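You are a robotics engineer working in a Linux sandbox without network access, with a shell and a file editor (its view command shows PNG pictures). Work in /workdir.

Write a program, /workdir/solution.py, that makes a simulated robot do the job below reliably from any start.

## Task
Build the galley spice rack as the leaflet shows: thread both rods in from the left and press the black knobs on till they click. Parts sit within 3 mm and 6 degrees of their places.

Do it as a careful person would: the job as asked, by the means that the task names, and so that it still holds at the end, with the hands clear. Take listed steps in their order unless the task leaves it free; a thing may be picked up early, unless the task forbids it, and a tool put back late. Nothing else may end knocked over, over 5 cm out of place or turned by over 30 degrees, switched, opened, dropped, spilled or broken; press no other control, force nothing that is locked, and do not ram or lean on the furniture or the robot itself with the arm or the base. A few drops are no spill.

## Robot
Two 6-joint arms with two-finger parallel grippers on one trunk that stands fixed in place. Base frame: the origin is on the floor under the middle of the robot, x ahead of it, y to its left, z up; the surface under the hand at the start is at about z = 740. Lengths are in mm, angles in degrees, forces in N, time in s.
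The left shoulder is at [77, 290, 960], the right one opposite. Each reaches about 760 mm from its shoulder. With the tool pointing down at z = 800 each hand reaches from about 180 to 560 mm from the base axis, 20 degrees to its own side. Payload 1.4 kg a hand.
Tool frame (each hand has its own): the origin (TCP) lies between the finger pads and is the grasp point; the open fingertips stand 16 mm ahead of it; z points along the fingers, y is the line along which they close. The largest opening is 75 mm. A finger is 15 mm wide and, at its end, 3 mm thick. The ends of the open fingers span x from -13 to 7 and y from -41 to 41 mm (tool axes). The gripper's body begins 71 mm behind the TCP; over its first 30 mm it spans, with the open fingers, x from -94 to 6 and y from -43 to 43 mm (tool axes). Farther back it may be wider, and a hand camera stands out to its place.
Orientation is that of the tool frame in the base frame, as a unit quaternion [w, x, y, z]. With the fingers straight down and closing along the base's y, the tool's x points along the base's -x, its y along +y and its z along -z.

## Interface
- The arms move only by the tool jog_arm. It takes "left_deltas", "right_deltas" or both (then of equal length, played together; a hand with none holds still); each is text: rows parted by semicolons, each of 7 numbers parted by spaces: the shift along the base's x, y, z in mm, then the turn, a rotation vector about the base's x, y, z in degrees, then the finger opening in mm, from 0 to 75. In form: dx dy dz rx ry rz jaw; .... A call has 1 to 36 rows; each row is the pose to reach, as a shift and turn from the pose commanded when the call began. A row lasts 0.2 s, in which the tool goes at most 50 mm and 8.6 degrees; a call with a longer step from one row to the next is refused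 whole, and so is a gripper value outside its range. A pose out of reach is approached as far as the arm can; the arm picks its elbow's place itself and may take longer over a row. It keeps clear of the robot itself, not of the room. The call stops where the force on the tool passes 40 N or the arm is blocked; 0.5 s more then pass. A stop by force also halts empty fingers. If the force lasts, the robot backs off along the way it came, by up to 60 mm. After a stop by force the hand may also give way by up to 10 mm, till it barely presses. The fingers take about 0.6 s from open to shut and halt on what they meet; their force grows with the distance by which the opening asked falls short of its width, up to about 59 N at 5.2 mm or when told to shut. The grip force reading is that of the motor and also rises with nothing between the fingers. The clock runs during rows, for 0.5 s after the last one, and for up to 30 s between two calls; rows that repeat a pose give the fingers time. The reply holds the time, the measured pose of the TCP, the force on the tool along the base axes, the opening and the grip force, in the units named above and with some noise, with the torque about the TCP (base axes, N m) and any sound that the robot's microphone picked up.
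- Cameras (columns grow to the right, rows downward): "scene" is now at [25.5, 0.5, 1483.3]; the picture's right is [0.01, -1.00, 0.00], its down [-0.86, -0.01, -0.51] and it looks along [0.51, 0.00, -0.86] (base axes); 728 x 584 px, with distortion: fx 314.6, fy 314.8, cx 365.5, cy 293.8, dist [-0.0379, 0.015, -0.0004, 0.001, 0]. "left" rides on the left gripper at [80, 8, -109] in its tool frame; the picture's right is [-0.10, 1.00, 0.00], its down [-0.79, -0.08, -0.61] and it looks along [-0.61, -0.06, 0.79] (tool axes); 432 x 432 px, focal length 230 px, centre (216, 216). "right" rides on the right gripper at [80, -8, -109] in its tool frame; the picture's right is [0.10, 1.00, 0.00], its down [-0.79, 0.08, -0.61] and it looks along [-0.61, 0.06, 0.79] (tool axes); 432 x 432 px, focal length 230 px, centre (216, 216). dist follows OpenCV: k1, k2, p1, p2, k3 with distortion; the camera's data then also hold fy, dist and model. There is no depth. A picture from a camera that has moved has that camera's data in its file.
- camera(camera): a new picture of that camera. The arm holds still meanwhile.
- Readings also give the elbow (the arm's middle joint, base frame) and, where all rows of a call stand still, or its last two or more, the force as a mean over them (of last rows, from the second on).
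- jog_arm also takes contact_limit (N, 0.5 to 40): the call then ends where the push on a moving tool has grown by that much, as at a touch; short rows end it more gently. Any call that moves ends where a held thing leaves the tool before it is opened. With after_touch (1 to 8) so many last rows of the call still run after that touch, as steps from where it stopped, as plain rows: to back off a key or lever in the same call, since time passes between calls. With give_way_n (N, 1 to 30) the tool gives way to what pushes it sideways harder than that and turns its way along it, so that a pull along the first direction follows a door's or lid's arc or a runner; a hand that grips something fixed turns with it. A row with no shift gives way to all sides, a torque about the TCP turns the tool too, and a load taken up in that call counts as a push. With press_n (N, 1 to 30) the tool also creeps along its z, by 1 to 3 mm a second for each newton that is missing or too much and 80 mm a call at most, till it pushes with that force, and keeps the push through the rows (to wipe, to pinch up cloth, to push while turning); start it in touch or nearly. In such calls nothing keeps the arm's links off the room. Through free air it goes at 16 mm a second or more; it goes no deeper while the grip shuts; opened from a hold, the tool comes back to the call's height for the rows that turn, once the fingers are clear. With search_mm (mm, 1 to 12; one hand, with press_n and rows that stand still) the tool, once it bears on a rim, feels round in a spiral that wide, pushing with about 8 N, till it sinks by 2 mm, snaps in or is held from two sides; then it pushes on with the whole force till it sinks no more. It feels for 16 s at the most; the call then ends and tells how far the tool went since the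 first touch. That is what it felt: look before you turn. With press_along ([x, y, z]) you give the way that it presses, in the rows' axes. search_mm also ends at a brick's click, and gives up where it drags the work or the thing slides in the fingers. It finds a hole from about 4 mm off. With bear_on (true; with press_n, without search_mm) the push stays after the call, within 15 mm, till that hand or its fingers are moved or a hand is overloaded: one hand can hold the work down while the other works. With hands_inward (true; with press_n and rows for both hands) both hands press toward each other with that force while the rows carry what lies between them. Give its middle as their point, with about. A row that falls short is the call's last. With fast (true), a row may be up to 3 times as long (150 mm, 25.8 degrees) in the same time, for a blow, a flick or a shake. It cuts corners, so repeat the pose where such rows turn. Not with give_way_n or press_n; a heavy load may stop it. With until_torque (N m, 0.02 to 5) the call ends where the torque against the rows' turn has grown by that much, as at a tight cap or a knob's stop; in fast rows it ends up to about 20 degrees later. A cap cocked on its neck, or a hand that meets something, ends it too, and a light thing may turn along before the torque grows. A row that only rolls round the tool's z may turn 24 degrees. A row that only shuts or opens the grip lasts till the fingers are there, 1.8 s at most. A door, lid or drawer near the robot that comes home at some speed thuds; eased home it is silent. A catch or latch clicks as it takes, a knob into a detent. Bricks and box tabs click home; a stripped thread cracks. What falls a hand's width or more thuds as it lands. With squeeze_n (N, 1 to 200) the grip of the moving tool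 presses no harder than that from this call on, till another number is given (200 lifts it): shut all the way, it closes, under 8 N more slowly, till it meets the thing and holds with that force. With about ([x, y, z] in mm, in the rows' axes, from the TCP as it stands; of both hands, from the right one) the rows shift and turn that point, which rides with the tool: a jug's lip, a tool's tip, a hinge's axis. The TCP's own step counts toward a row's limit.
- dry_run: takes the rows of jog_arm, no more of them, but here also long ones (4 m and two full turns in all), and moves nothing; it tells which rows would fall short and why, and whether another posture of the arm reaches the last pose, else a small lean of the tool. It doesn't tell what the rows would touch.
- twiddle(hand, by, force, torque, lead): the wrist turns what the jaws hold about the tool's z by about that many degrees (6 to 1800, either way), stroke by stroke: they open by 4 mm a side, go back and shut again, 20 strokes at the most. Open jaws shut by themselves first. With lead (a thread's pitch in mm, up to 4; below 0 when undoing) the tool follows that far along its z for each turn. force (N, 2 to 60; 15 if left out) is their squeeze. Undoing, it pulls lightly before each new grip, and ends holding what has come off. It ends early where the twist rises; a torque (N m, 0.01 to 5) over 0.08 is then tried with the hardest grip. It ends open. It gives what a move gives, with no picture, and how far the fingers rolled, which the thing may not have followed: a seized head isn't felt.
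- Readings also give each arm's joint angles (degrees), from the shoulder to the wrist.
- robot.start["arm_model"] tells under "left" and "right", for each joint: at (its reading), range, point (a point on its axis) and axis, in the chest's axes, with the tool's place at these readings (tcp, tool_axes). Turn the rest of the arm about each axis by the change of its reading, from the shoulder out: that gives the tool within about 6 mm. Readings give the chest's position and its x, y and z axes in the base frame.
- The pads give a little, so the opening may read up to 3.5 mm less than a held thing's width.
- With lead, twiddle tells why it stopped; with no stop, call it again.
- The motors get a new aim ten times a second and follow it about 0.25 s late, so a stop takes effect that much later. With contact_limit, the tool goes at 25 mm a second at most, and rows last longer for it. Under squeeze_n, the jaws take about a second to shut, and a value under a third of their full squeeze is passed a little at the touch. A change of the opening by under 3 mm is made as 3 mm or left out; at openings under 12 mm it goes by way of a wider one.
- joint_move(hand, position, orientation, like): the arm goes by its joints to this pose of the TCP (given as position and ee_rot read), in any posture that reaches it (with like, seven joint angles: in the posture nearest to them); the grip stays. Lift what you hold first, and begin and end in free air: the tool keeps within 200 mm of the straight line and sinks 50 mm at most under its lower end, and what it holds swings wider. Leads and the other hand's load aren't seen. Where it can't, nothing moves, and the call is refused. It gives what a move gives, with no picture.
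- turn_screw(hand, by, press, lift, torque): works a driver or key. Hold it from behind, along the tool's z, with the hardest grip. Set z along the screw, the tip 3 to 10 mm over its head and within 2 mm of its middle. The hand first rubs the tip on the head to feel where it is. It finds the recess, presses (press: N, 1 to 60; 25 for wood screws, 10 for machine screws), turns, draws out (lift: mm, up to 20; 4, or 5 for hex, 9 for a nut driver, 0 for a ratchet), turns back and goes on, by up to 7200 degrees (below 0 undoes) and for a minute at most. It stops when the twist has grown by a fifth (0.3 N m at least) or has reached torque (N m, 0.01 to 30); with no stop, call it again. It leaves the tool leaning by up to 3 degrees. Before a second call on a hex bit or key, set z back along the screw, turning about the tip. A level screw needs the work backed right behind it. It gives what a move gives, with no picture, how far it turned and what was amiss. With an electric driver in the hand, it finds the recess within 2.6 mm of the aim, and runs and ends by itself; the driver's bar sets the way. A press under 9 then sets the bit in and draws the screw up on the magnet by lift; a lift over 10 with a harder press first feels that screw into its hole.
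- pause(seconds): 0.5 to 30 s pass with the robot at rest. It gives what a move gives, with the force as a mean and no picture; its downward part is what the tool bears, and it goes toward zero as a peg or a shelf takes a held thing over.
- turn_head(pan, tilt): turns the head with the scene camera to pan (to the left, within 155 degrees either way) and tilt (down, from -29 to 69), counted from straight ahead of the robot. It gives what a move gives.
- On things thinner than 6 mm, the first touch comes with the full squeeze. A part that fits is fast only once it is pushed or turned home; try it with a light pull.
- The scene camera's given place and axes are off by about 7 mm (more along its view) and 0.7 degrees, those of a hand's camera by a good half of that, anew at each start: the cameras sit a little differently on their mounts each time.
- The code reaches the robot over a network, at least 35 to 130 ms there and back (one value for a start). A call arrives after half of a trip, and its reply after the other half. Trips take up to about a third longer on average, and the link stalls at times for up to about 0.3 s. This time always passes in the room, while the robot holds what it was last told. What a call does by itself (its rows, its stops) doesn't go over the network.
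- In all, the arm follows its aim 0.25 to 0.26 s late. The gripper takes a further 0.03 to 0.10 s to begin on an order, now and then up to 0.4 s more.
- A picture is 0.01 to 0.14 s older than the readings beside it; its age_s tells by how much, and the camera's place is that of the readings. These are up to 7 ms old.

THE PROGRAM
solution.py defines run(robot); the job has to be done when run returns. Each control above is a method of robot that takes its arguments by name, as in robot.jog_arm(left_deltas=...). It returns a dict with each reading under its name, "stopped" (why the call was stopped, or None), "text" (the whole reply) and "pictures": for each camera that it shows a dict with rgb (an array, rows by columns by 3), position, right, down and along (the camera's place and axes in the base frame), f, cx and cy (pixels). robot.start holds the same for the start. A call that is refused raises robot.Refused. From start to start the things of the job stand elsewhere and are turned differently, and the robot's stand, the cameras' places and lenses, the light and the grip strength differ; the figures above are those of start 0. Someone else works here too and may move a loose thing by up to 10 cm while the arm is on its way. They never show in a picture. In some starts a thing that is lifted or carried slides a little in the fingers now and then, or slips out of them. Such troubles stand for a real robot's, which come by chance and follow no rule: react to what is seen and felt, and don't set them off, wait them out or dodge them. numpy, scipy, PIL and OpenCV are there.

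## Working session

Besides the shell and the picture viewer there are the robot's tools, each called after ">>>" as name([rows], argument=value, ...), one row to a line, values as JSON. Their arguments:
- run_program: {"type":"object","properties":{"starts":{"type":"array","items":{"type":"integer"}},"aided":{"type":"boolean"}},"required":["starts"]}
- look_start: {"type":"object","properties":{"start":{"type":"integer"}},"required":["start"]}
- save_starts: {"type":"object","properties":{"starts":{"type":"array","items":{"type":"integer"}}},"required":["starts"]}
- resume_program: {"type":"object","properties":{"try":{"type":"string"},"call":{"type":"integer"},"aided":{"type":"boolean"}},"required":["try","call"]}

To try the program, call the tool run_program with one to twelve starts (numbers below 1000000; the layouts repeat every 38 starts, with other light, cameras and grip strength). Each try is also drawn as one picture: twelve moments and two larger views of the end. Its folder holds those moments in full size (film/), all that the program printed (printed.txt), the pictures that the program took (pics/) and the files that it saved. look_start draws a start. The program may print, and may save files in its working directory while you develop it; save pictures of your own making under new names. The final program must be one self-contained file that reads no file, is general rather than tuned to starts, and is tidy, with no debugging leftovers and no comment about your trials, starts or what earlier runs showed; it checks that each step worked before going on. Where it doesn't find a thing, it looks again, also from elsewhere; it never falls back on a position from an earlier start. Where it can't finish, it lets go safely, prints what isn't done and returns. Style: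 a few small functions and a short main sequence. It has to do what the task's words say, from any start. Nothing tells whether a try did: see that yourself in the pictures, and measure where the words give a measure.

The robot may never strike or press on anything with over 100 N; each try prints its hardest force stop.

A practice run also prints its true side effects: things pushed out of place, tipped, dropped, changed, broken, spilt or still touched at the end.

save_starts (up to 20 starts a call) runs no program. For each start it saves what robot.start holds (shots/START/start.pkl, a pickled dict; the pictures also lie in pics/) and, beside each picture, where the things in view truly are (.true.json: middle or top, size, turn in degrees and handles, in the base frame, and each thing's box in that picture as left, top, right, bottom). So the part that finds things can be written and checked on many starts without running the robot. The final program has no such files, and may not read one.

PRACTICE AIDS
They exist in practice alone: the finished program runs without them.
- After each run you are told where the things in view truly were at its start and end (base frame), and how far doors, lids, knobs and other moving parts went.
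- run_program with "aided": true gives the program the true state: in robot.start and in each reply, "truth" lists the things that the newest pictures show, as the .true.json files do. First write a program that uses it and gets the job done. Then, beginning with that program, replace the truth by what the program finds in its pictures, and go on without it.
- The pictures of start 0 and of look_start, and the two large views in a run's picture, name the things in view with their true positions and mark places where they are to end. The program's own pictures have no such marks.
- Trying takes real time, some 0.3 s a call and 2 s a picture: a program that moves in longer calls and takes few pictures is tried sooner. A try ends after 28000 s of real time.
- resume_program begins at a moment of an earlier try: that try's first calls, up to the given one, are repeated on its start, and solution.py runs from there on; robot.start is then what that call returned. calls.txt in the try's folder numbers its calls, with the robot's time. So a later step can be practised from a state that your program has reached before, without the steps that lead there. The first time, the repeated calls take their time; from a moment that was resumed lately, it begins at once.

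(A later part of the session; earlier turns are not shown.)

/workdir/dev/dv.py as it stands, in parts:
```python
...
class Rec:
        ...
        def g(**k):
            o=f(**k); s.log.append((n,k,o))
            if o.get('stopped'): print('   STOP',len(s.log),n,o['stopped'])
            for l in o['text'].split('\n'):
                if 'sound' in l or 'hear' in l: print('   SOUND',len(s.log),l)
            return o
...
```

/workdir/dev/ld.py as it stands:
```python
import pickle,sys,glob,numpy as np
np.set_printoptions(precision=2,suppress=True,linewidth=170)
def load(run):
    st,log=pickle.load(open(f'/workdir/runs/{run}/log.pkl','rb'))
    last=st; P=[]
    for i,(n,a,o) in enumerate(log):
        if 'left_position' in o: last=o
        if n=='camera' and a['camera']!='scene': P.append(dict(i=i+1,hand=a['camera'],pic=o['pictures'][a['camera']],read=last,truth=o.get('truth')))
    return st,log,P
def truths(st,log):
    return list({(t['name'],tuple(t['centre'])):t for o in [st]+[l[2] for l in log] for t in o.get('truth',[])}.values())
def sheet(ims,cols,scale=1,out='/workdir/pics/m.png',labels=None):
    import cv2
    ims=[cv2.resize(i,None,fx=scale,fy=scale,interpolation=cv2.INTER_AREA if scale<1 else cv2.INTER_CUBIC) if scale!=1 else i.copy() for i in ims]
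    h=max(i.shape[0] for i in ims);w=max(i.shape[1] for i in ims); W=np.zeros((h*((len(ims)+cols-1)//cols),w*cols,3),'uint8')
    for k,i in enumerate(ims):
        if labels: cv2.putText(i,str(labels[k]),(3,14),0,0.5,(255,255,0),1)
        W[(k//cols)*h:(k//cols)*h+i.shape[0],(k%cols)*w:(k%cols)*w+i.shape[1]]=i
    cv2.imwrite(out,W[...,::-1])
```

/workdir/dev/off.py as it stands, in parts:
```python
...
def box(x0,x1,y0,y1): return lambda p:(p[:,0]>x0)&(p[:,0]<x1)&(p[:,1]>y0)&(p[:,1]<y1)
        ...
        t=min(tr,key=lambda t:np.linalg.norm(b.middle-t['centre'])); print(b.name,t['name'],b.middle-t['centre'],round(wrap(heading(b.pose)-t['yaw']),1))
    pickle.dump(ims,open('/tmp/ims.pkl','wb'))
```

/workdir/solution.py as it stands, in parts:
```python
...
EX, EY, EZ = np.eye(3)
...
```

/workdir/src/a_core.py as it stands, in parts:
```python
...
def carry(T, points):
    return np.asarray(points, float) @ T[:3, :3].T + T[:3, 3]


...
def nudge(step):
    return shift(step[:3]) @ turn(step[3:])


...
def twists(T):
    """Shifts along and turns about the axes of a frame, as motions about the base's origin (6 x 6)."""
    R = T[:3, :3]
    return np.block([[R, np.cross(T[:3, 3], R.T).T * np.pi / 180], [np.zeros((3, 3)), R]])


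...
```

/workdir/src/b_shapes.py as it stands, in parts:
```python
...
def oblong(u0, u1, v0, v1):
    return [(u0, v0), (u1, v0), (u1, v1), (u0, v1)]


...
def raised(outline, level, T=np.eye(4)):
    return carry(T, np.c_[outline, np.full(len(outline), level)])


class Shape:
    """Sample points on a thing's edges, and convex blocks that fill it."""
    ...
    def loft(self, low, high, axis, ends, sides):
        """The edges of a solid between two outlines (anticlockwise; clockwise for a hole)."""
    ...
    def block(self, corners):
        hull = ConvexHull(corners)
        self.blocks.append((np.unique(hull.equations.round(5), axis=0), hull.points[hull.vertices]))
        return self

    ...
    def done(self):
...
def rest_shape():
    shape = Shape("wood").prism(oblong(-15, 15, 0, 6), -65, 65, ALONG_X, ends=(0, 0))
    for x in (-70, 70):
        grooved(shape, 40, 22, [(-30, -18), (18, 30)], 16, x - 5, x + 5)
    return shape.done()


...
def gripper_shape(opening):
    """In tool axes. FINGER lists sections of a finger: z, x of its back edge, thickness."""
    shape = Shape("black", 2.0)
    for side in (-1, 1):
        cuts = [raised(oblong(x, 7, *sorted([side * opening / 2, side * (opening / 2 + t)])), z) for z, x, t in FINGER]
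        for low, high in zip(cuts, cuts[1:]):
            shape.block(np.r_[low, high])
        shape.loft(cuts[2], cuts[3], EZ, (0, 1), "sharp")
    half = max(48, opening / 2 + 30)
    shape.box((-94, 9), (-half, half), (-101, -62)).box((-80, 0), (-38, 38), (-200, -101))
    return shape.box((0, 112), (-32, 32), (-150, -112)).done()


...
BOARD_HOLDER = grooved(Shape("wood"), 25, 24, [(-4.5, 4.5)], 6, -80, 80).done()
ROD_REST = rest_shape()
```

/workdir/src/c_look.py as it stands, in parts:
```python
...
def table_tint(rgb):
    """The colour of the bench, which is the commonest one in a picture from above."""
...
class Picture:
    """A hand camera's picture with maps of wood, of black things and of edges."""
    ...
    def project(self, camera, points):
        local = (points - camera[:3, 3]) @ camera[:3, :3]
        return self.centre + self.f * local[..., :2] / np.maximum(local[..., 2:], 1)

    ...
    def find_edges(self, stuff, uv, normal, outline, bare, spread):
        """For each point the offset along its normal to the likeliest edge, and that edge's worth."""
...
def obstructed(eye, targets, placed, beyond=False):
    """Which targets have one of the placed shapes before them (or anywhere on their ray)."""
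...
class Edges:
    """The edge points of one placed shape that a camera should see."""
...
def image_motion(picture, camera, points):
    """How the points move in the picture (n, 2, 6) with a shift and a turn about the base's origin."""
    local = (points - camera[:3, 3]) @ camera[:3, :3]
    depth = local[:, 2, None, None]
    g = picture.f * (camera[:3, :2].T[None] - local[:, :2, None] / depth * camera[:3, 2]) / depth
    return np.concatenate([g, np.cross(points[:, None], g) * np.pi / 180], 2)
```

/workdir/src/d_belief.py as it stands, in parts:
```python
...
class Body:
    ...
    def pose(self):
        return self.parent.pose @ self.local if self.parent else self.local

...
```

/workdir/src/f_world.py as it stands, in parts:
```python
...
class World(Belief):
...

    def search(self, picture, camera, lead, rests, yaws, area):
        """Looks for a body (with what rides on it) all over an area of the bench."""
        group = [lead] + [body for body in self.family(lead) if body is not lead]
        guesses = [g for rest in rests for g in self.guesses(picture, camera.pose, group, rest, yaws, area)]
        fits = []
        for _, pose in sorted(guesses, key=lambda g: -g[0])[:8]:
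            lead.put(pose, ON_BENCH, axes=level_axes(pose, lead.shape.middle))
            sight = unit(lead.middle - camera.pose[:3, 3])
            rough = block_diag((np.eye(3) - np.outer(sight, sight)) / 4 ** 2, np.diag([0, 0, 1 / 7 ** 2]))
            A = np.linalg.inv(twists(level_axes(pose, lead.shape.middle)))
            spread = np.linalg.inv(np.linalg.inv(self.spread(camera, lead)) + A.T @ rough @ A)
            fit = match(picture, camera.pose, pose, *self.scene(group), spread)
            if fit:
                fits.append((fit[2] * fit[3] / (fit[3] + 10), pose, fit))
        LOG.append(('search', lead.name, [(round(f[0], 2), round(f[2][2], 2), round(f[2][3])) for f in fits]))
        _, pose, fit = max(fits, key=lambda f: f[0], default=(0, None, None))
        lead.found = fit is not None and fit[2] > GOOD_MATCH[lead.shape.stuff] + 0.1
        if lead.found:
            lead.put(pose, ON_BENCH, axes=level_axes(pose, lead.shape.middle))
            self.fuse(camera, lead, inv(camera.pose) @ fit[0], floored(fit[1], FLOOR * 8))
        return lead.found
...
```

```bash
cd /workdir && python3 - <<'EOF'
s=open('/workdir/src/b_shapes.py').read()
s=s.replace('''    shape.box((-94, 9), (-half, half), (-101, -62)).box((-80, 0), (-38, 38), (-200, -101))
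    return shape.box((0, 112), (-32, 32), (-150, -112)).done()
''','''    return shape.box((-94, 9), (-half, half), (-101, -62)).box((-80, 5), (-38, 38), (-200, -101)).done()
''').replace("ROD_REST = rest_shape()\n","ROD_REST = rest_shape()\nCAMERA = Shape(\"black\").box((-25, 25), (-25, 60), (-32, 4)).done()\n")
open('/workdir/src/b_shapes.py','w').write(s)
EOF
python3 dev/off.py 010_start9
```

```text
0 
    base[((0.77), (0.8), 301), ((0.71), (0.73), 296), ((0.77), (0.8), 302), ((0.71), (0.73), 296)]
1 base:0.83/291/1.7
2 base:0.75/188/2.5
3 base:0.70/191/0.8
4 base:0.76/194/0.6 
    upright holder[((0.28), (0.33), 56), ((0.71), (0.76), 160), ((0.21), (0.25), 46), ((0.35), (0.4), 69)] 
    board holder[((0.61), (0.75), 45), ((0.29), (0.33), 62), ((0.15), (0.18), 40), ((0.23), (0.27), 64)] 
    rest[((0.45), (0.63), 25), ((0.44), (0.61), 25), ((0.43), (0.61), 25), ((0.35), (0.45), 35)] 
    knob[((0.54), (0.75), 25), ((0.15), (0.27), 14), ((0.41), (0.61), 20), ((0.55), (0.76), 26)] 
    knob[((0.54), (0.75), 25), ((0.15), (0.26), 14), ((0.41), (0.61), 20), ((0.27), (0.37), 28)]
5 base:0.78/353/0.6 upright:0.84/84/0.3 board hol:0.83/38/0.3 upright h:0.77/34/0.2 board:0.75/25/0.6 upright:0.63/7/0.1
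6 rest*:0.25/12/30.9 base:0.93/130/1.2 upright:0.71/116/0.4 upright:0.77/103/0.2 board hol:0.89/88/0.3 upright h:0.81/78/0.4 board:0.75/76/0.4 knob:0.82/15/0.6 upright:0.64/12/0.3 rod:0.08/37/88.3 rest:0.17/15/30.7
7 base:0.81/170/1.2 upright:0.87/98/0.5 upright h:0.83/43/0.4 board:0.84/32/0.3 rod:0.31/27/0.4 board hol:0.86/26/0.2 rod:0.05/22/3.9 rest:0.04/13/34.9 knob:0.76/12/0.3
8 base:0.81/311/0.8 upright h:0.76/40/0.3 upright:0.60/10/0.1
9 base:0.65/135/1.5 upright h:0.74/29/0.3 knob:0.79/16/0.3 knob:0.91/14/0.2
10 base:0.73/262/1.4 upright h:0.74/50/0.0 board hol:0.84/36/0.1 knob:0.73/34/0.4 upright:0.81/32/0.2 board:0.61/19/0.0 upright:0.76/16/0.1 upright:0.71/10/0.0 rod:0.18/19/24.8
11 rest*:0.17/17/100.6 base:0.87/212/1.4 upright:0.85/94/0.5 upright:0.88/96/0.2 upright h:0.74/84/0.2 upright:0.71/61/0.3 board:0.69/41/0.2 board hol:0.87/35/0.1 knob:0.83/24/0.1 rod:0.04/20/10.3 rod:0.38/17/10.4 rest:0.06/8/0.2 knob:0.90/6/0.2
12 base:0.84/135/0.8 upright:0.82/87/0.2 board hol:0.89/40/0.7 upright h:0.71/33/0.0 board:0.77/14/0.1 upright:0.79/12/0.0
13 base:0.84/152/0.2 upright:0.68/66/0.3 upright h:0.76/51/0.1 knob:0.89/23/0.2 upright:0.64/20/0.0 board hol:0.94/20/0.2
14 base:0.82/267/0.6 upright:0.80/94/0.3 upright:0.82/82/0.0 upright h:0.79/76/0.1 knob:0.79/40/0.4 rod:0.24/29/0.8 board hol:0.82/24/0.1 rest:0.02/22/0.9 rod:0.22/22/1.0 knob:0.72/18/0.4 upright:0.65/14/0.1 board:0.74/15/0.0
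15 base:0.90/178/0.2 upright:0.76/87/0.3 upright:0.83/84/0.0 upright:0.86/75/0.0 upright h:0.74/72/0.1 board:0.65/37/0.1 board hol:0.87/36/0.1 knob:0.85/18/0.0 rod:0.34/13/0.3 rest:0.23/7/0.2
16 base:0.55/61/1.1 board hol:0.83/52/1.1 upright:0.73/45/0.3 board:0.76/44/0.3 upright h:0.78/30/0.1 rod:0.14/18/0.4 upright:0.60/11/0.0
17 rest:0.33/90/4.3 rod:0.18/66/1.2 rod:0.06/47/3.7 board:0.93/31/1.2 base:0.93/15/0.7
18 rest:0.28/87/5.8 rod:0.04/75/4.8 rod:0.01/71/0.8 base:0.65/37/0.3 knob:0.79/20/0.2
19 rest:0.22/83/3.1 rod:0.27/56/1.1 rod:0.04/48/0.5 knob:0.80/32/1.5
20 board:0.78/62/0.5 base:0.78/44/0.3 rest:0.15/30/1.6 rod:0.07/24/0.1 rod:0.11/24/1.8
21 base:0.91/169/0.9 board hol:0.75/47/0.7 board:0.64/29/0.3 upright:0.66/23/0.1 upright h:0.75/19/0.0 upright:0.49/13/0.0 upright:0.69/8/0.1
22 rest:0.19/50/1.1 rod:0.22/35/0.8 rod:0.05/21/2.1 base:0.84/20/0.4
23 rest:0.32/57/5.0 rod:0.27/52/4.1 knob:0.76/50/1.3 rod:0.03/46/0.7
24 base:0.80/48/0.5 rest:0.04/46/0.7 knob:0.77/44/0.5 rod:0.06/22/0.2 rod:0.42/18/5.2 knob:0.80/10/0.2
25 base:0.69/180/0.8 knob:0.86/41/0.3 board:0.79/40/0.5 upright h:0.76/12/0.1
26 base:0.75/164/0.5 knob:0.65/44/0.3 upright:0.75/39/0.1 upright h:0.76/27/0.0 knob:0.51/26/0.4 board hol:0.78/23/0.1 rod:0.26/17/0.4 board:0.63/16/0.1 upright:0.63/11/0.0 rod:0.15/6/1.2
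27 rest*:0.36/76/3.9 rest:0.35/75/3.9 rod:0.00/50/0.1 knob:0.87/47/0.5 base:0.50/44/0.1 knob:0.87/36/0.6 rod:0.01/18/1.7
28 upright:0.73/130/2.0 upright:0.76/110/0.3 board hol:0.90/90/0.3 upright:0.63/71/0.1 board:0.73/61/0.4
29 board:0.63/206/0.5 board hol:0.89/125/0.2 upright:0.83/98/0.2 upright:0.80/81/0.2 upright:0.88/57/0.1
30 base:0.67/123/2.2 knob:0.86/8/0.1
31 base:0.66/132/0.4 board:0.78/17/0.2 board hol:0.79/10/0.1
32 base:0.69/146/0.2 board:0.74/19/0.2 board hol:0.67/10/0.1
33 base:0.70/153/0.1 board:0.75/18/0.1 board hol:0.69/10/0.1
34 base:0.71/162/0.1 board:0.74/18/0.1 board hol:0.67/10/0.1 knob:0.89/7/0.0
35 board hol*:0.73/100/25.9 upright h*:0.84/298/10.5 rest*:0.10/11/10.5 base:0.77/166/5.6 upright:0.81/132/1.6 upright:0.84/87/0.2 board hol:0.95/72/0.3 upright h:0.86/69/0.2 knob:0.77/30/0.5 board:0.67/27/0.2 knob:0.68/17/0.4 rod:0.02/6/0.1
36 rest*:0.09/24/9.8 base:0.57/195/6.2 rod:0.08/26/2.2 rest:0.07/24/2.2 rod:0.24/21/0.6 knob:0.76/20/0.5 knob:0.75/13/0.3
37 upright h*:0.85/266/2.4 base:0.82/210/1.4 upright h:0.89/87/0.1 upright:0.85/80/0.6 upright:0.81/68/0.1 board hol:0.92/47/0.1 upright:0.81/32/0.0 knob:0.83/31/0.3 rod:0.12/26/0.1 rod:0.08/21/0.8 rest:0.07/18/0.4 board:0.69/16/0.1 knob:0.70/11/0.1
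38 base:0.84/284/2.2 upright h:0.84/77/0.5 upright:0.89/48/0.3 upright:0.74/39/0.5 knob:0.79/40/0.3 knob:0.61/21/0.2 rod:0.13/15/0.2 rest:0.02/12/0.2 board hol:0.90/11/0.1 rod:0.15/7/0.8
39 base:0.86/223/2.1 upright h:0.82/69/0.7 upright:0.76/66/0.3 upright:0.82/49/0.1 rod:0.25/41/0.8 rod:0.04/35/0.2 knob:0.85/32/0.1 rest:0.03/28/1.6 upright:0.85/20/0.0 knob:0.76/17/0.1 board:0.77/16/0.0 board hol:0.83/12/0.1
40 base:0.69/207/1.1 upright:0.88/37/0.3 upright h:0.85/37/0.3 board:0.85/31/0.4 rod:0.09/27/0.6 knob:0.78/25/0.1 rod:0.36/23/0.2 rest:0.02/17/0.4 knob:0.79/13/0.1 board hol:0.75/7/0.1
41 base:0.59/233/0.9 rest:0.03/26/1.8 rod:0.08/22/1.2 rod:0.11/18/0.3 knob:0.84/16/0.2 knob:0.76/13/0.1
42 base:0.68/212/1.9 upright:0.89/57/0.2 upright h:0.80/21/0.2 rod:0.09/21/0.2 rest:0.01/18/0.6 rod:0.14/18/0.4 knob:0.77/12/0.1
43 base:0.77/215/1.0 upright h:0.91/76/0.1 upright:0.83/51/0.2 board hol:0.88/50/0.1 board:0.80/37/0.2 rod:0.43/30/0.5 rod:0.11/27/1.0 knob:0.84/26/0.2 rest:0.02/18/0.1 upright:0.60/14/0.0
44 base:0.48/192/2.4 upright:0.77/132/0.8 board:0.78/41/0.7 board hol:0.81/26/0.8 rest:0.14/25/1.0 rod:0.03/19/0.1 upright h:0.81/16/0.1 rod:0.04/15/0.1 knob:0.76/11/0.0 knob:0.68/6/0.1
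45 base:0.68/228/1.8 rod:0.05/44/1.7 rod:0.17/43/0.3 rest:0.15/37/2.2 knob:0.73/19/0.2 knob:0.72/11/0.2
46 base:0.59/363/0.8
47 base:0.54/169/1.3 rest:0.14/49/1.9 rod:0.04/48/0.8 rod:0.25/47/1.9 knob:0.78/18/0.1
48 base:0.78/215/0.7 upright h:0.92/81/0.1 upright:0.78/70/0.1 board hol:0.87/44/0.0 upright:0.87/42/0.0 board:0.80/38/0.1 rod:0.25/28/0.5 rod:0.42/28/0.6 knob:0.86/24/0.2 rest:0.02/18/0.0 knob:0.73/10/0.0
49 base:0.76/267/0.5 knob:0.68/63/0.1 rest:0.04/51/1.2 upright h:0.90/47/0.2 rod:0.08/41/0.3 rod:0.38/32/2.1 upright:0.83/28/0.2 knob:0.74/28/0.2 upright:0.87/9/0.1 board:0.83/7/0.1
50 base:0.87/218/0.7 upright:0.83/88/0.2 upright h:0.88/85/0.0 upright:0.85/59/0.0 board hol:0.89/43/0.4 board:0.82/38/0.1 knob:0.79/28/0.1 upright:0.80/23/0.1 rod:0.18/20/0.4 rod:0.29/20/0.2 rest:0.02/16/0.2 knob:0.55/10/0.0
51 board:0.79/148/2.2 upright:0.85/145/0.3 base:0.68/118/0.5 upright:0.84/116/0.2 board hol:0.91/115/0.2 upright h:0.75/97/0.2 upright:0.79/79/0.1 rod:0.19/24/0.1 rod:0.04/19/0.0 rest:0.17/18/0.2
52 upright:0.79/110/1.2 board:0.77/113/0.7 upright:0.74/100/0.0 upright h:0.78/88/0.1 board hol:0.89/72/0.3 upright:0.84/50/0.0
53 upright:0.83/120/1.2 upright:0.87/113/0.2 base:0.77/113/0.7 upright:0.71/87/0.1 board:0.84/83/0.3 board hol:0.92/67/0.1 upright h:0.78/49/0.1 rest:0.30/33/1.8 rod:0.03/18/0.0 knob:0.73/10/0.1
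54 board:0.77/140/1.2 upright:0.83/118/0.4 upright:0.84/101/0.1 board hol:0.94/95/0.1 upright:0.88/53/0.1 upright h:0.90/26/0.0
55 upright:0.87/117/0.9 base:0.68/118/0.9 upright:0.84/106/0.2 upright h:0.87/94/0.2 upright:0.81/77/0.1 board:0.76/60/0.2 board hol:0.91/50/0.2 rod:0.06/33/0.3 rod:0.03/28/0.4 rest:0.02/23/0.6 knob:0.68/17/0.1
56 upright:0.80/115/0.5 upright h:0.78/92/0.1 upright:0.73/89/0.1 base:0.70/87/0.6 board:0.70/83/0.2 board hol:0.90/76/0.2 upright:0.79/50/0.1
57 board:0.82/136/1.6 upright:0.79/130/0.2 board hol:0.90/128/0.2 upright:0.72/77/0.0 base:0.63/76/0.3 upright:0.69/63/0.0 upright h:0.72/43/0.1
58 board:0.76/216/1.1 board hol:0.93/134/0.2 upright:0.83/75/0.3 upright:0.85/37/0.2 rod:0.07/18/0.8 rest:0.15/14/0.3 rod:0.07/12/0.2
59 board:0.81/173/1.9 board hol:0.93/126/0.4 upright:0.83/97/0.2 upright:0.65/70/0.2 upright:0.83/50/0.1 base:0.62/44/0.7 knob:0.58/10/0.2
60 board:0.79/209/0.2 board hol:0.92/135/0.2 upright:0.75/93/0.6 upright:0.85/33/0.2 upright:0.71/18/0.2
61 board:0.82/178/1.1 board hol:0.94/123/0.2 upright:0.84/92/0.2 upright:0.77/87/0.2 rest:0.18/38/2.5 rod:0.03/33/0.2 upright:0.65/27/0.1 rod:0.00/13/0.0
62 upright:0.87/134/0.3 board:0.51/124/0.3 board hol:0.71/110/0.4 upright:0.78/90/0.1 upright h:0.83/67/0.1 base:0.67/32/0.0 upright:0.75/17/0.0 rest:0.13/16/0.2 rod:0.06/15/0.1 rod:0.04/8/0.1
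63 board:0.81/195/1.5 board hol:0.91/146/0.2 upright:0.66/89/0.2 upright:0.64/54/0.1 upright:0.79/39/0.2 rod:0.07/31/1.0 rest:0.20/31/0.5 rod:0.03/20/0.0 base:0.64/17/0.3
64 upright:0.83/142/0.3 upright:0.85/135/0.1 board hol:0.86/133/0.5 board:0.75/131/0.1 base:0.70/69/0.7 upright h:0.74/68/0.1 upright:0.81/21/0.0 rod:0.03/12/0.0 rest:0.27/12/0.4
65 upright h:0.83/47/1.6 upright:0.80/42/0.3 upright:0.83/42/0.1 upright:0.71/21/0.2
66 upright:0.83/58/0.3 upright:0.83/58/0.1 upright:0.81/54/0.1 upright h:0.80/51/0.1
67 upright:0.82/90/0.1 upright:0.82/64/0.1 upright h:0.75/63/0.1 upright:0.83/59/0.2
68 upright:0.80/90/0.1 upright:0.82/75/0.1 upright h:0.73/67/0.1 upright:0.83/59/0.1
69 upright:0.77/90/0.1 upright:0.80/74/0.1 upright h:0.73/67/0.1 upright:0.85/59/0.1
23.765479803085327
left [ 0.52  0.27 -0.07  1.64  0.36 -0.67  3.34  1.5  -1.35  0.09 -0.97  0.    0.    0.04  0.06  0.33  0.33  0.11] [-2.62 -0.34 -1.77 -0.07 -0.08  0.01]
right [ 0.82  0.44  0.   -0.11  0.37  2.54  2.91 -1.69 -0.23 -0.14 -0.91  0.    0.    0.04  0.01  0.36  0.46  0.03] [-2.72  1.27 -0.11  0.18 -0.09  0.14]
base spice rack base [ 0.33  4.96 -0.06] 0.4
upright holder upright holder [-2.02  5.15  0.54] 0.5
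board holder back board holder [-2.87  6.86 -0.02] 0.7
rest leaflet [   5.58 -156.42 -122.01] -1.7
upright rack upright [-3.13  5.13  0.66] 0.6
upright rack upright [-2.34  5.07  0.59] 0.5
upright rack upright [-1.37  6.    0.52] 0.5
board rack back board [-2.8   7.01  0.55] 0.8
rod guard rail rod [ 139.93 -125.97    0.15] -3.7
rod leaflet [  29.06 -156.87 -112.34] -1.9
knob rail end knob [ 2.28  5.39 -0.57] 0.9
knob rail end knob [ 3.37  6.57 -0.57] -0.1
```

```bash
cd /workdir && python3 - <<'EOF'
s=open('/workdir/src/f_world.py').read()
s=s.replace('''        for _, pose in sorted(guesses, key=lambda g: -g[0])[:8]:
''','''        for _, pose in sorted(guesses, key=lambda g: -g[0])[:8]:
            if not self.shows(picture, camera, carry(pose, lead.shape.corners)):
                continue
''').replace('''    def search(self''','''    def shows(self, picture, camera, points):
        """Whether most of the points are in the picture and not behind a gripper."""
        uv = picture.project(camera.pose, points)
        grippers = [(body.shape, body.pose, 0) for body in self.bodies if body.name == "gripper"]
        return np.mean(((uv > 0) & (uv < picture.size)).all(1) & ~obstructed(camera.pose[:3, 3], points, grippers)) > 0.7

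    def search(self''')
open('/workdir/src/f_world.py','w').write(s)
s=open('/workdir/dev/off.py').read()
s=s.replace("    pickle.dump(ims,","    pickle.dump({h:H[h].camera.local for h in H},open(f'/tmp/mount_{run}.pkl','wb'))\n    pickle.dump(ims,")
open('/workdir/dev/off.py','w').write(s)
EOF
python3 dev/off.py 010_start4 010_start16 010_start9 > /tmp/o.txt; grep -v '^[0-9]* [a-z]' /tmp/o.txt | grep -v '^[0-9]* *$' | cut -c1-150; grep -o 'rod:[0-9./]*' /tmp/o.txt | tail -60 | tr '\n' ' '; python3 -c "
import sys; sys.path.insert(0,'dev')
from ld import *
I=pickle.load(open('/tmp/ims.pkl','rb')); sheet([I[i] for i in (17,19,30,32)],2)"
```

```text
    base[((0.81), (0.83), 314), ((0.74), (0.76), 322), ((0.55), (0.56), 303), ((0.54), (0.55), 309)]
    upright holder[((0.66), (0.72), 121), ((0.66), (0.72), 121), ((0.66), (0.71), 119), ((0.66), (0.71), 119)] 
    board holder[((0.7), (0.77), 105), ((0.7), (0.76), 105), ((0.42), (0.46), 101), ((0.21), (0.23), 97)]  
    knob[((0.2), (0.35), 14), ((0.12), (0.2), 15), ((0.1), (0.16), 19), ((0.5), (0.76), 19)] 
    knob[((0.2), (0.35), 14), ((0.12), (0.21), 15), ((0.1), (0.16), 19), ((0.64), (0.84), 32)]
    rest[((0.02), (0.02), 110), ((0.25), (0.28), 80), ((0.01), (0.01), 58), ((0.12), (0.14), 70)]
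    rest[((0.09), (0.11), 55), ((0.07), (0.08), 61), ((0.06), (0.07), 72)]
    rest[((0.35), (0.4), 73), ((0.11), (0.12), 79), ((0.35), (0.4), 71), ((0.14), (0.16), 67)]
    rest[((0.35), (0.42), 50), ((0.04), (0.04), 42), ((0.11), (0.18), 15), ((0.13), (0.16), 42)]
    rest[((0.2), (0.22), 84), ((0.56), (0.63), 77), ((0.56), (0.63), 78), ((0.56), (0.63), 78)]
26.341290950775146
left [ 0.22  0.34 -0.12  2.53 -2.58  4.67  1.01  1.1  -3.2   0.03 -1.13  0.    0.    0.05  0.05  0.34  0.25  0.01] [-0.82  0.71  0.44  0.2   0.15  0.2
right [-0.18 -0.08  0.37  2.26  0.01 -0.66  0.66 -0.77 -1.93  0.01 -0.82  0.    0.    0.05  0.04  0.34  0.59  0.15] [ 0.94 -1.47  2.79 -0.26 -0.17 -0.
base spice rack base [-11.35  -3.42   0.05] -0.3
upright holder upright holder [-10.83  -2.8    0.49] 0.0
board holder back board holder [-11.47  -3.73  -0.08] -0.6
rest rail rest [-11.08  -3.95  -0.07] 0.4
upright rack upright [-10.83  -2.68   0.47] 0.1
upright rack upright [-10.82  -2.74   0.46] 0.1
upright rack upright [-10.82  -2.64   0.49] 0.2
board rack back board [-11.2   -3.73   0.39] -0.5
rod guard rail rod [-10.66   0.78  -0.21] 0.5
rod guard rail rod [-11.27   0.14  -0.02] 0.2
knob rail end knob [-10.64  -2.97  -0.54] -0.3
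knob rail end knob [-11.43  -3.96  -0.55] -0.5
    base[((0.26), (0.28), 112), ((0.48), (0.5), 284), ((0.22), (0.24), 106), ((0.24), (0.26), 117)]
    base[((0.77), (0.79), 331), ((0.72), (0.74), 325), ((0.3), (0.31), 308), ((0.31), (0.32), 304)]
    upright holder[((0.24), (0.28), 57), ((0.28), (0.31), 111), ((0.24), (0.27), 84), ((0.23), (0.26), 61)] 
    board holder[((0.77), (0.85), 94), ((0.77), (0.85), 94), ((0.77), (0.85), 94), ((0.77), (0.85), 95)]  
    knob[((0.68), (0.83), 46), ((0.67), (0.82), 46), ((0.61), (0.86), 25), ((0.59), (0.84), 24)] 
    knob[((0.61), (0.86), 25), ((0.59), (0.84), 24), ((0.46), (0.63), 27), ((0.21), (0.33), 16)]
    upright holder[((0.61), (0.69), 72), ((0.6), (0.69), 69), ((0.61), (0.69), 74), ((0.35), (0.41), 67)] 
    rest[((0.07), (0.09), 53), ((0.16), (0.17), 83)]
    rest[((0.45), (0.52), 62), ((0.45), (0.52), 61), ((0.3), (0.35), 61), ((0.45), (0.52), 62)]
    rest[((0.45), (0.51), 67), ((0.45), (0.52), 67), ((0.45), (0.52), 67), ((0.45), (0.51), 67)]
    rest[((0.26), (0.33), 39), ((0.13), (0.16), 53), ((0.13), (0.18), 30), ((0.12), (0.14), 55)]
    rest[((0.04), (0.06), 20), ((0.03), (0.04), 23), ((0.03), (0.04), 32), ((0.02), (0.03), 38)]
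    rest[((0.03), (0.03), 98), ((0.02), (0.02), 110)]
    rest[((0.13), (0.16), 52), ((0.16), (0.22), 31), ((0.19), (0.22), 57)]
    rest[((0.12), (0.13), 67), ((0.04), (0.04), 80)]
    rest[((0.15), (0.18), 47), ((0.11), (0.13), 46), ((0.12), (0.24), 11), ((0.21), (0.38), 12)]
    rest[((0.66), (0.71), 126), ((0.66), (0.71), 126), ((0.17), (0.19), 63), ((0.16), (0.19), 66)]
26.90984010696411
left [ 0.93  0.28 -0.89  2.62 -2.09 -2.46 -1.94  2.11 -2.25  0.14 -0.85  0.    0.    0.04  0.15  0.37  0.62  0.15] [ -0.08   0.62 -14.28   0.25  -0.1 
right [ 0.12  0.83 -0.18  2.91  1.24 -6.35  4.9  -0.12 -4.72 -0.15 -1.52  0.    0.    0.04  0.06  0.39  0.87  0.09] [ 2.9  -3.23 -1.02  0.1   0.29 -0.
base spice rack base [-9.86 -1.27  0.02] 0.8
upright holder upright holder [-12.26  -0.98   0.49] 0.5
board holder back board holder [-11.25   0.07  -0.02] 0.2
rest rail rest [-8.88  0.27 -0.  ] 0.6
upright rack upright [-12.47  -0.08   0.49] 0.5
upright rack upright [-12.19  -0.32   0.54] 0.5
upright rack upright [-11.83  -0.64   0.6 ] 0.5
board rack back board [-11.2    0.16   0.58] 0.2
rod guard rail rod [-8.96  0.81 -0.13] 0.4
rod guard rail rod [-9.56  0.68 -0.09] 0.4
knob rail end knob [-9.35 -1.66 -0.59] 0.3
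knob rail end knob [-9.06 -1.48 -0.59] 0.4
    base[((0.77), (0.8), 301), ((0.71), (0.73), 296), ((0.77), (0.8), 302), ((0.71), (0.73), 296)]
    upright holder[((0.28), (0.33), 56), ((0.71), (0.76), 160), ((0.21), (0.25), 46), ((0.24), (0.28), 51)] 
    board holder[((0.29), (0.33), 63), ((0.14), (0.18), 40), ((0.22), (0.26), 64)]  
    knob[((0.53), (0.74), 25), ((0.14), (0.25), 13), ((0.41), (0.61), 20), ((0.26), (0.35), 30)] 
    knob[((0.54), (0.75), 25), ((0.15), (0.26), 14), ((0.11), (0.18), 14), ((0.4), (0.6), 20)]
    board holder[((0.67), (0.78), 62), ((0.67), (0.78), 61), ((0.43), (0.51), 59), ((0.39), (0.46), 55)] 
    rest[((0.11), (0.12), 88)]
    rest[((0.57), (0.66), 61), ((0.57), (0.67), 61), ((0.57), (0.66), 61), ((0.57), (0.67), 61)]
25.242754697799683
left [ 0.51  0.36 -0.06  1.66  0.34 -0.64  0.37  1.52 -1.67  0.04 -1.02  0.    0.    0.04  0.04  0.36  0.31  0.14] [-2.7  -0.27 -1.74 -0.05 -0.06  0.0
right [ 0.78  0.42  0.07 -0.08  0.4   2.53  0.19 -1.74 -0.3  -0.11 -0.94  0.    0.    0.04  0.    0.36  0.56  0.02] [-2.59  1.32 -0.16  0.18 -0.12  0.
base spice rack base [-2.6   4.68 -0.03] 0.3
upright holder upright holder [-4.82  4.9   0.54] 0.4
board holder back board holder [-5.64  6.62 -0.02] 0.7
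rest rail rest [-1.63  6.92 -0.03] 1.1
upright rack upright [-5.91  4.9   0.65] 0.6
upright rack upright [-5.11  4.81  0.59] 0.5
upright rack upright [-4.17  5.74  0.52] 0.5
board rack back board [-5.59  6.75  0.55] 0.8
rod guard rail rod [-1.43  6.54 -0.12] 1.0
rod guard rail rod [-1.75  8.06 -0.08] 1.0
knob rail end knob [-0.71  5.14 -0.58] 0.8
knob rail end knob [ 0.25  6.48 -0.57] -0.0
rod:0.74/57/0.2 rod:0.61/55/0.0 rod:0.69/49/0.0 rod:0.88/45/0.1 rod:0.71/48/0.2 rod:0.72/37/0.1 rod:0.63/54/0.1 rod:0.72/42/0.1 rod:0.71/58/0.1 rod:0.80/44/0.1 rod:0.66/58/0.3 rod:0.66/56/0.1 rod:0.71/62/0.0 rod:0.81/54/0.1 rod:0.72/51/0.1 rod:0.81/47/0.2 rod:0.68/46/0.3 rod:0.67/43/0.3 rod:0.69/72/0.3 rod:0.57/65/0.1 rod:0.72/72/0.2 rod:0.77/69/0.0 rod:0.73/46/0.0 rod:0.77/45/0.2 rod:0.73/57/0.0 rod:0.76/41/0.1 rod:0.73/49/0.1 rod:0.83/45/0.0 rod:0.69/31/0.0 rod:0.78/31/0.0 rod:0.46/31/0.2 rod:0.71/27/0.2 rod:0.55/40/0.3 rod:0.49/36/0.1 rod:0.78/50/0.0 rod:0.82/44/0.1 rod:0.71/41/0.2 rod:0.69/41/0.0 rod:0.43/13/0.1 rod:0.53/30/0.2 rod:0.76/9/0.0 rod:0.58/46/0.1 rod:0.71/41/0.1 rod:0.56/53/0.4 rod:0.53/42/0.1 rod:0.59/18/0.0 rod:0.54/17/0.0 rod:0.55/41/0.3 rod:0.64/41/0.2 rod:0.37/30/0.0 rod:0.37/30/0.1 rod:0.52/6/0.2 rod:0.56/15/0.1 rod:0.57/8/0.0 rod:0.53/15/0.1 rod:0.52/8/0.0 rod:0.51/15/0.1 rod:0.48/8/0.0 rod:0.55/15/0.0 rod:0.56/8/0.0 
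```

View /workdir/pics/m.png

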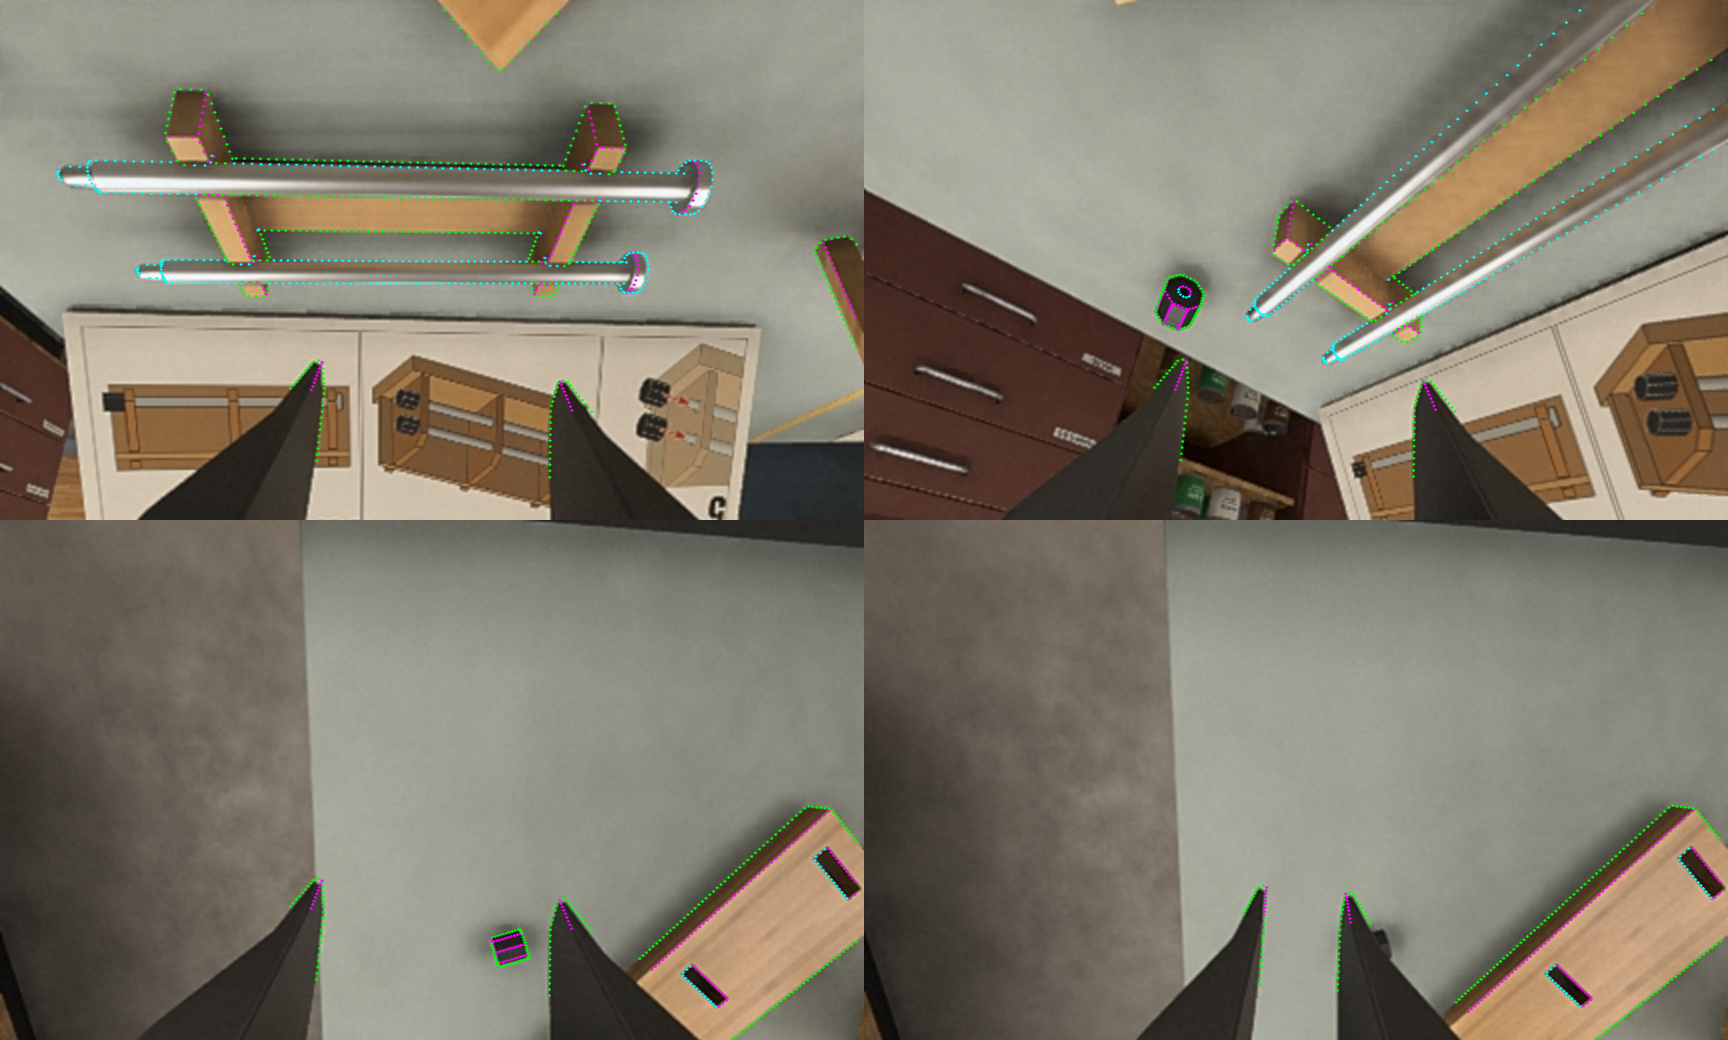

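```bash
cd /workdir && cat > /tmp/f.py <<'EOF'
import sys; sys.path.insert(0,'/workdir/dev')
from off import *
def fshape(p,w):
    s=Shape('black',2.0)
    F=[(-50,p[6],p[7],p[4]),(p[8],p[2],p[3],p[4]),(p[5],p[0],p[1],p[4])]
    for side in (-1,1):
        cuts=[raised(oblong(x,xf,*sorted([side*(w/2+p[9]),side*(w/2+t)])),z) for z,x,t,xf in F]
        for a,b in zip(cuts,cuts[1:]): s.block(np.r_[a,b])
        s.loft(cuts[1],cuts[2],EZ,(0,1),'sharp'); s.loft(cuts[0],cuts[1],EZ,(0,0),'sharp')
    return s.done()
p0=np.array([-4,2.3,-20,6,7,16,-74,26,-10,0.]); p=p0.copy(); sig=np.array([5,2,8,3,.3,.3,10,5,5,.5])
data=[]
for run in ['010_start4','010_start9','010_start16']:
    st,log,P=load(run); M=pickle.load(open(f'/tmp/mount_{run}.pkl','rb'))
    for h,I in (('right',range(30,35)),('left',range(65,70))):
        t=table_tint(st['pictures'][h]['rgb']); data.append([M[h],np.zeros(6),[(Picture(P[i]['pic'],t),P[i]['read'][h+'_gripper_width'],P[i]['pic']['rgb']) for i in I][:3]])
for sp in (3,3,2,2,1.5,1.2,1,1):
    n=len(p); N=n+36; Hs=np.zeros((N,N)); g=np.zeros(N); Hs[:n,:n]=np.diag(1/sig**2); g[:n]=(p0-p)/sig**2; rs=[]
    for k,(M,d,pics) in enumerate(data):
        ix=np.r_[np.arange(n),n+6*k+np.arange(6)]; ms=np.array([1,1,1,.15,.15,.15]); Hs[ix[n:],ix[n:]]+=1/ms**2; g[ix[n:]]-=d/ms**2; C=M@nudge(d)
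        for pic,w,_ in pics:
            S=fshape(p,w); e=Edges(pic,C,S,np.eye(4),[(S,np.eye(4),-.3)]); uv=pic.project(C,e.points)-.3*e.normal
            r,wo=pic.find_edges('black',uv,e.normal,e.outline,e.bare,sp); G=np.einsum('ni,nij->nj',e.normal,image_motion(pic,C,e.points)); Jp=np.zeros((len(r),n))
            for j in range(n):
                q=p.copy(); q[j]+=1e-5; Jp[:,j]=((fshape(q,w).points-S.points)[e.index]/1e-5*G[:,:3]).sum(1)
            wt=wo*e.weight*e.bare/(1+(2*r/sp)**2)*np.where(e.points[:,2]>p[8],1,.3)*(e.points[:,2]>-40); J=np.c_[Jp,-G@twists(C)]
            Hs[np.ix_(ix,ix)]+=J.T@(J*wt[:,None]); g[ix]+=J.T@(wt*r); rs.append(np.sqrt(np.average(r**2,weights=wt)))
    x=np.linalg.solve(Hs,g); p+=x[:n]
    for k,dd in enumerate(data): dd[1]=dd[1]+x[n+6*k:n+6*k+6]
print(p,np.mean(rs)); print(np.array([d[1] for d in data])); print([[round(q[1],1) for q in d[2]] for d in data])
ims=[]
for M,d,pics in data[2:4]:
  for pic,w,rgb in pics[::2]:
    S=fshape(p,w); C=M@nudge(d); e=Edges(pic,C,S,np.eye(4),[(S,np.eye(4),-.3)]); s=3
    im=cv2.resize(rgb,None,fx=s,fy=s,interpolation=cv2.INTER_CUBIC)
    for q in (pic.project(C,e.points[e.bare])+.5)*s-.5: cv2.circle(im,(int(q[0]*8),int(q[1]*8)),6,(0,255,0),-1,cv2.LINE_AA,3)
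    ims.append(im[450:880,280:1050])
sheet(ims,2)
EOF
python3 /tmp/f.py
```

```text
Traceback (most recent call last):
  File "/tmp/f.py", line 25, in <module>
    q=p.copy(); q[j]+=1e-5; Jp[:,j]=((fshape(q,w).points-S.points)[e.index]/1e-5*G[:,:3]).sum(1)
                                      ~~~~~~~~~~~~~~~~~~^~~~~~~~~
ValueError: operands could not be broadcast together with shapes (358,3) (362,3) 
```

View /workdir/pics/m.png

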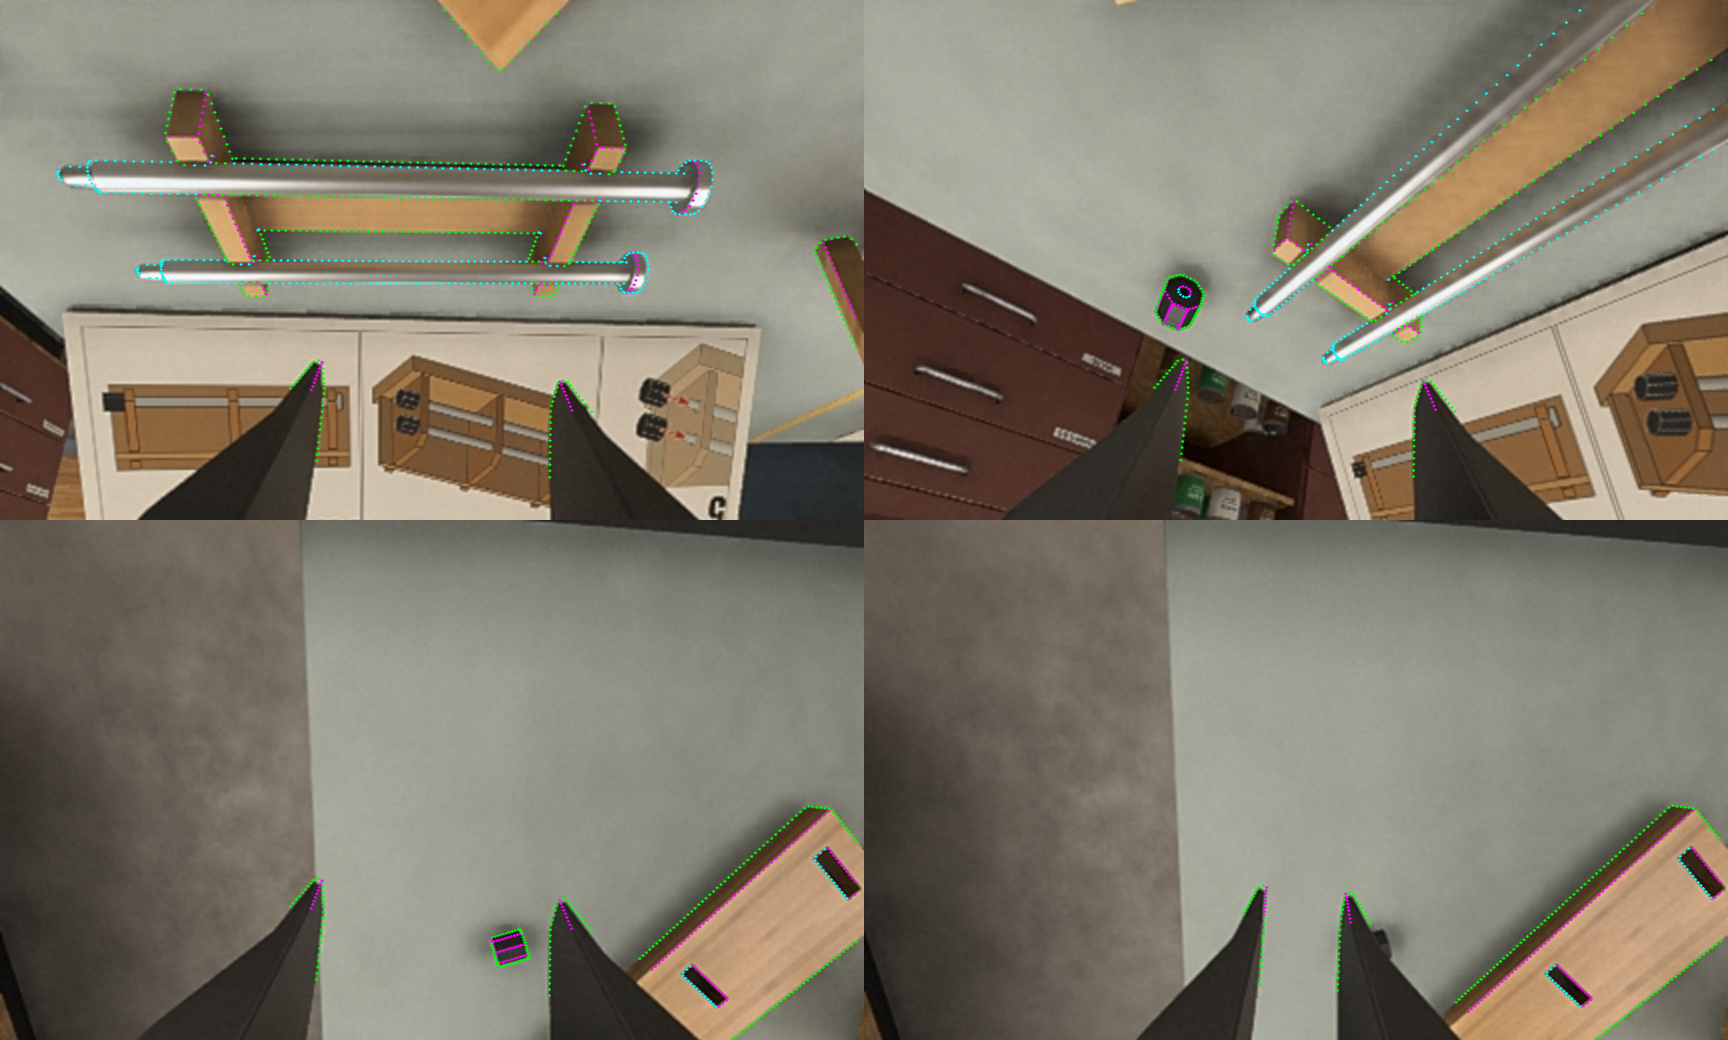

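```bash
cd /workdir && sed -i 's/p0=np.array(\[-4,2.3,-20,6,7,16,-74,26,-10,0.\])/p0=np.array([-4.1,2.3,-20.2,6.1,7.03,16,-74.3,26,-5.1,0.01])/' /tmp/f.py && python3 /tmp/f.py
```

```text
[ -6.77   2.77 -25.82   7.61   6.72  15.95 -48.11  23.76 -11.14   0.06] 0.22335218912295376
[[-0.01 -0.59  0.12  0.04 -0.01 -0.01]
 [ 0.25 -1.01 -0.01  0.05 -0.03 -0.03]
 [ 0.18 -0.54 -0.27  0.03  0.02  0.03]
 [-0.11 -0.35 -0.36  0.03 -0.01  0.02]
 [ 0.09 -1.05  0.01  0.05 -0.01  0.05]
 [-0.28  0.29 -0.73 -0.01 -0.03 -0.08]]
[[74.9, 50.2, 25.1], [74.9, 50.2, 25.1], [75.0, 50.1, 24.9], [75.0, 50.1, 24.9], [75.0, 50.0, 25.0], [75.0, 50.0, 25.0]]
```

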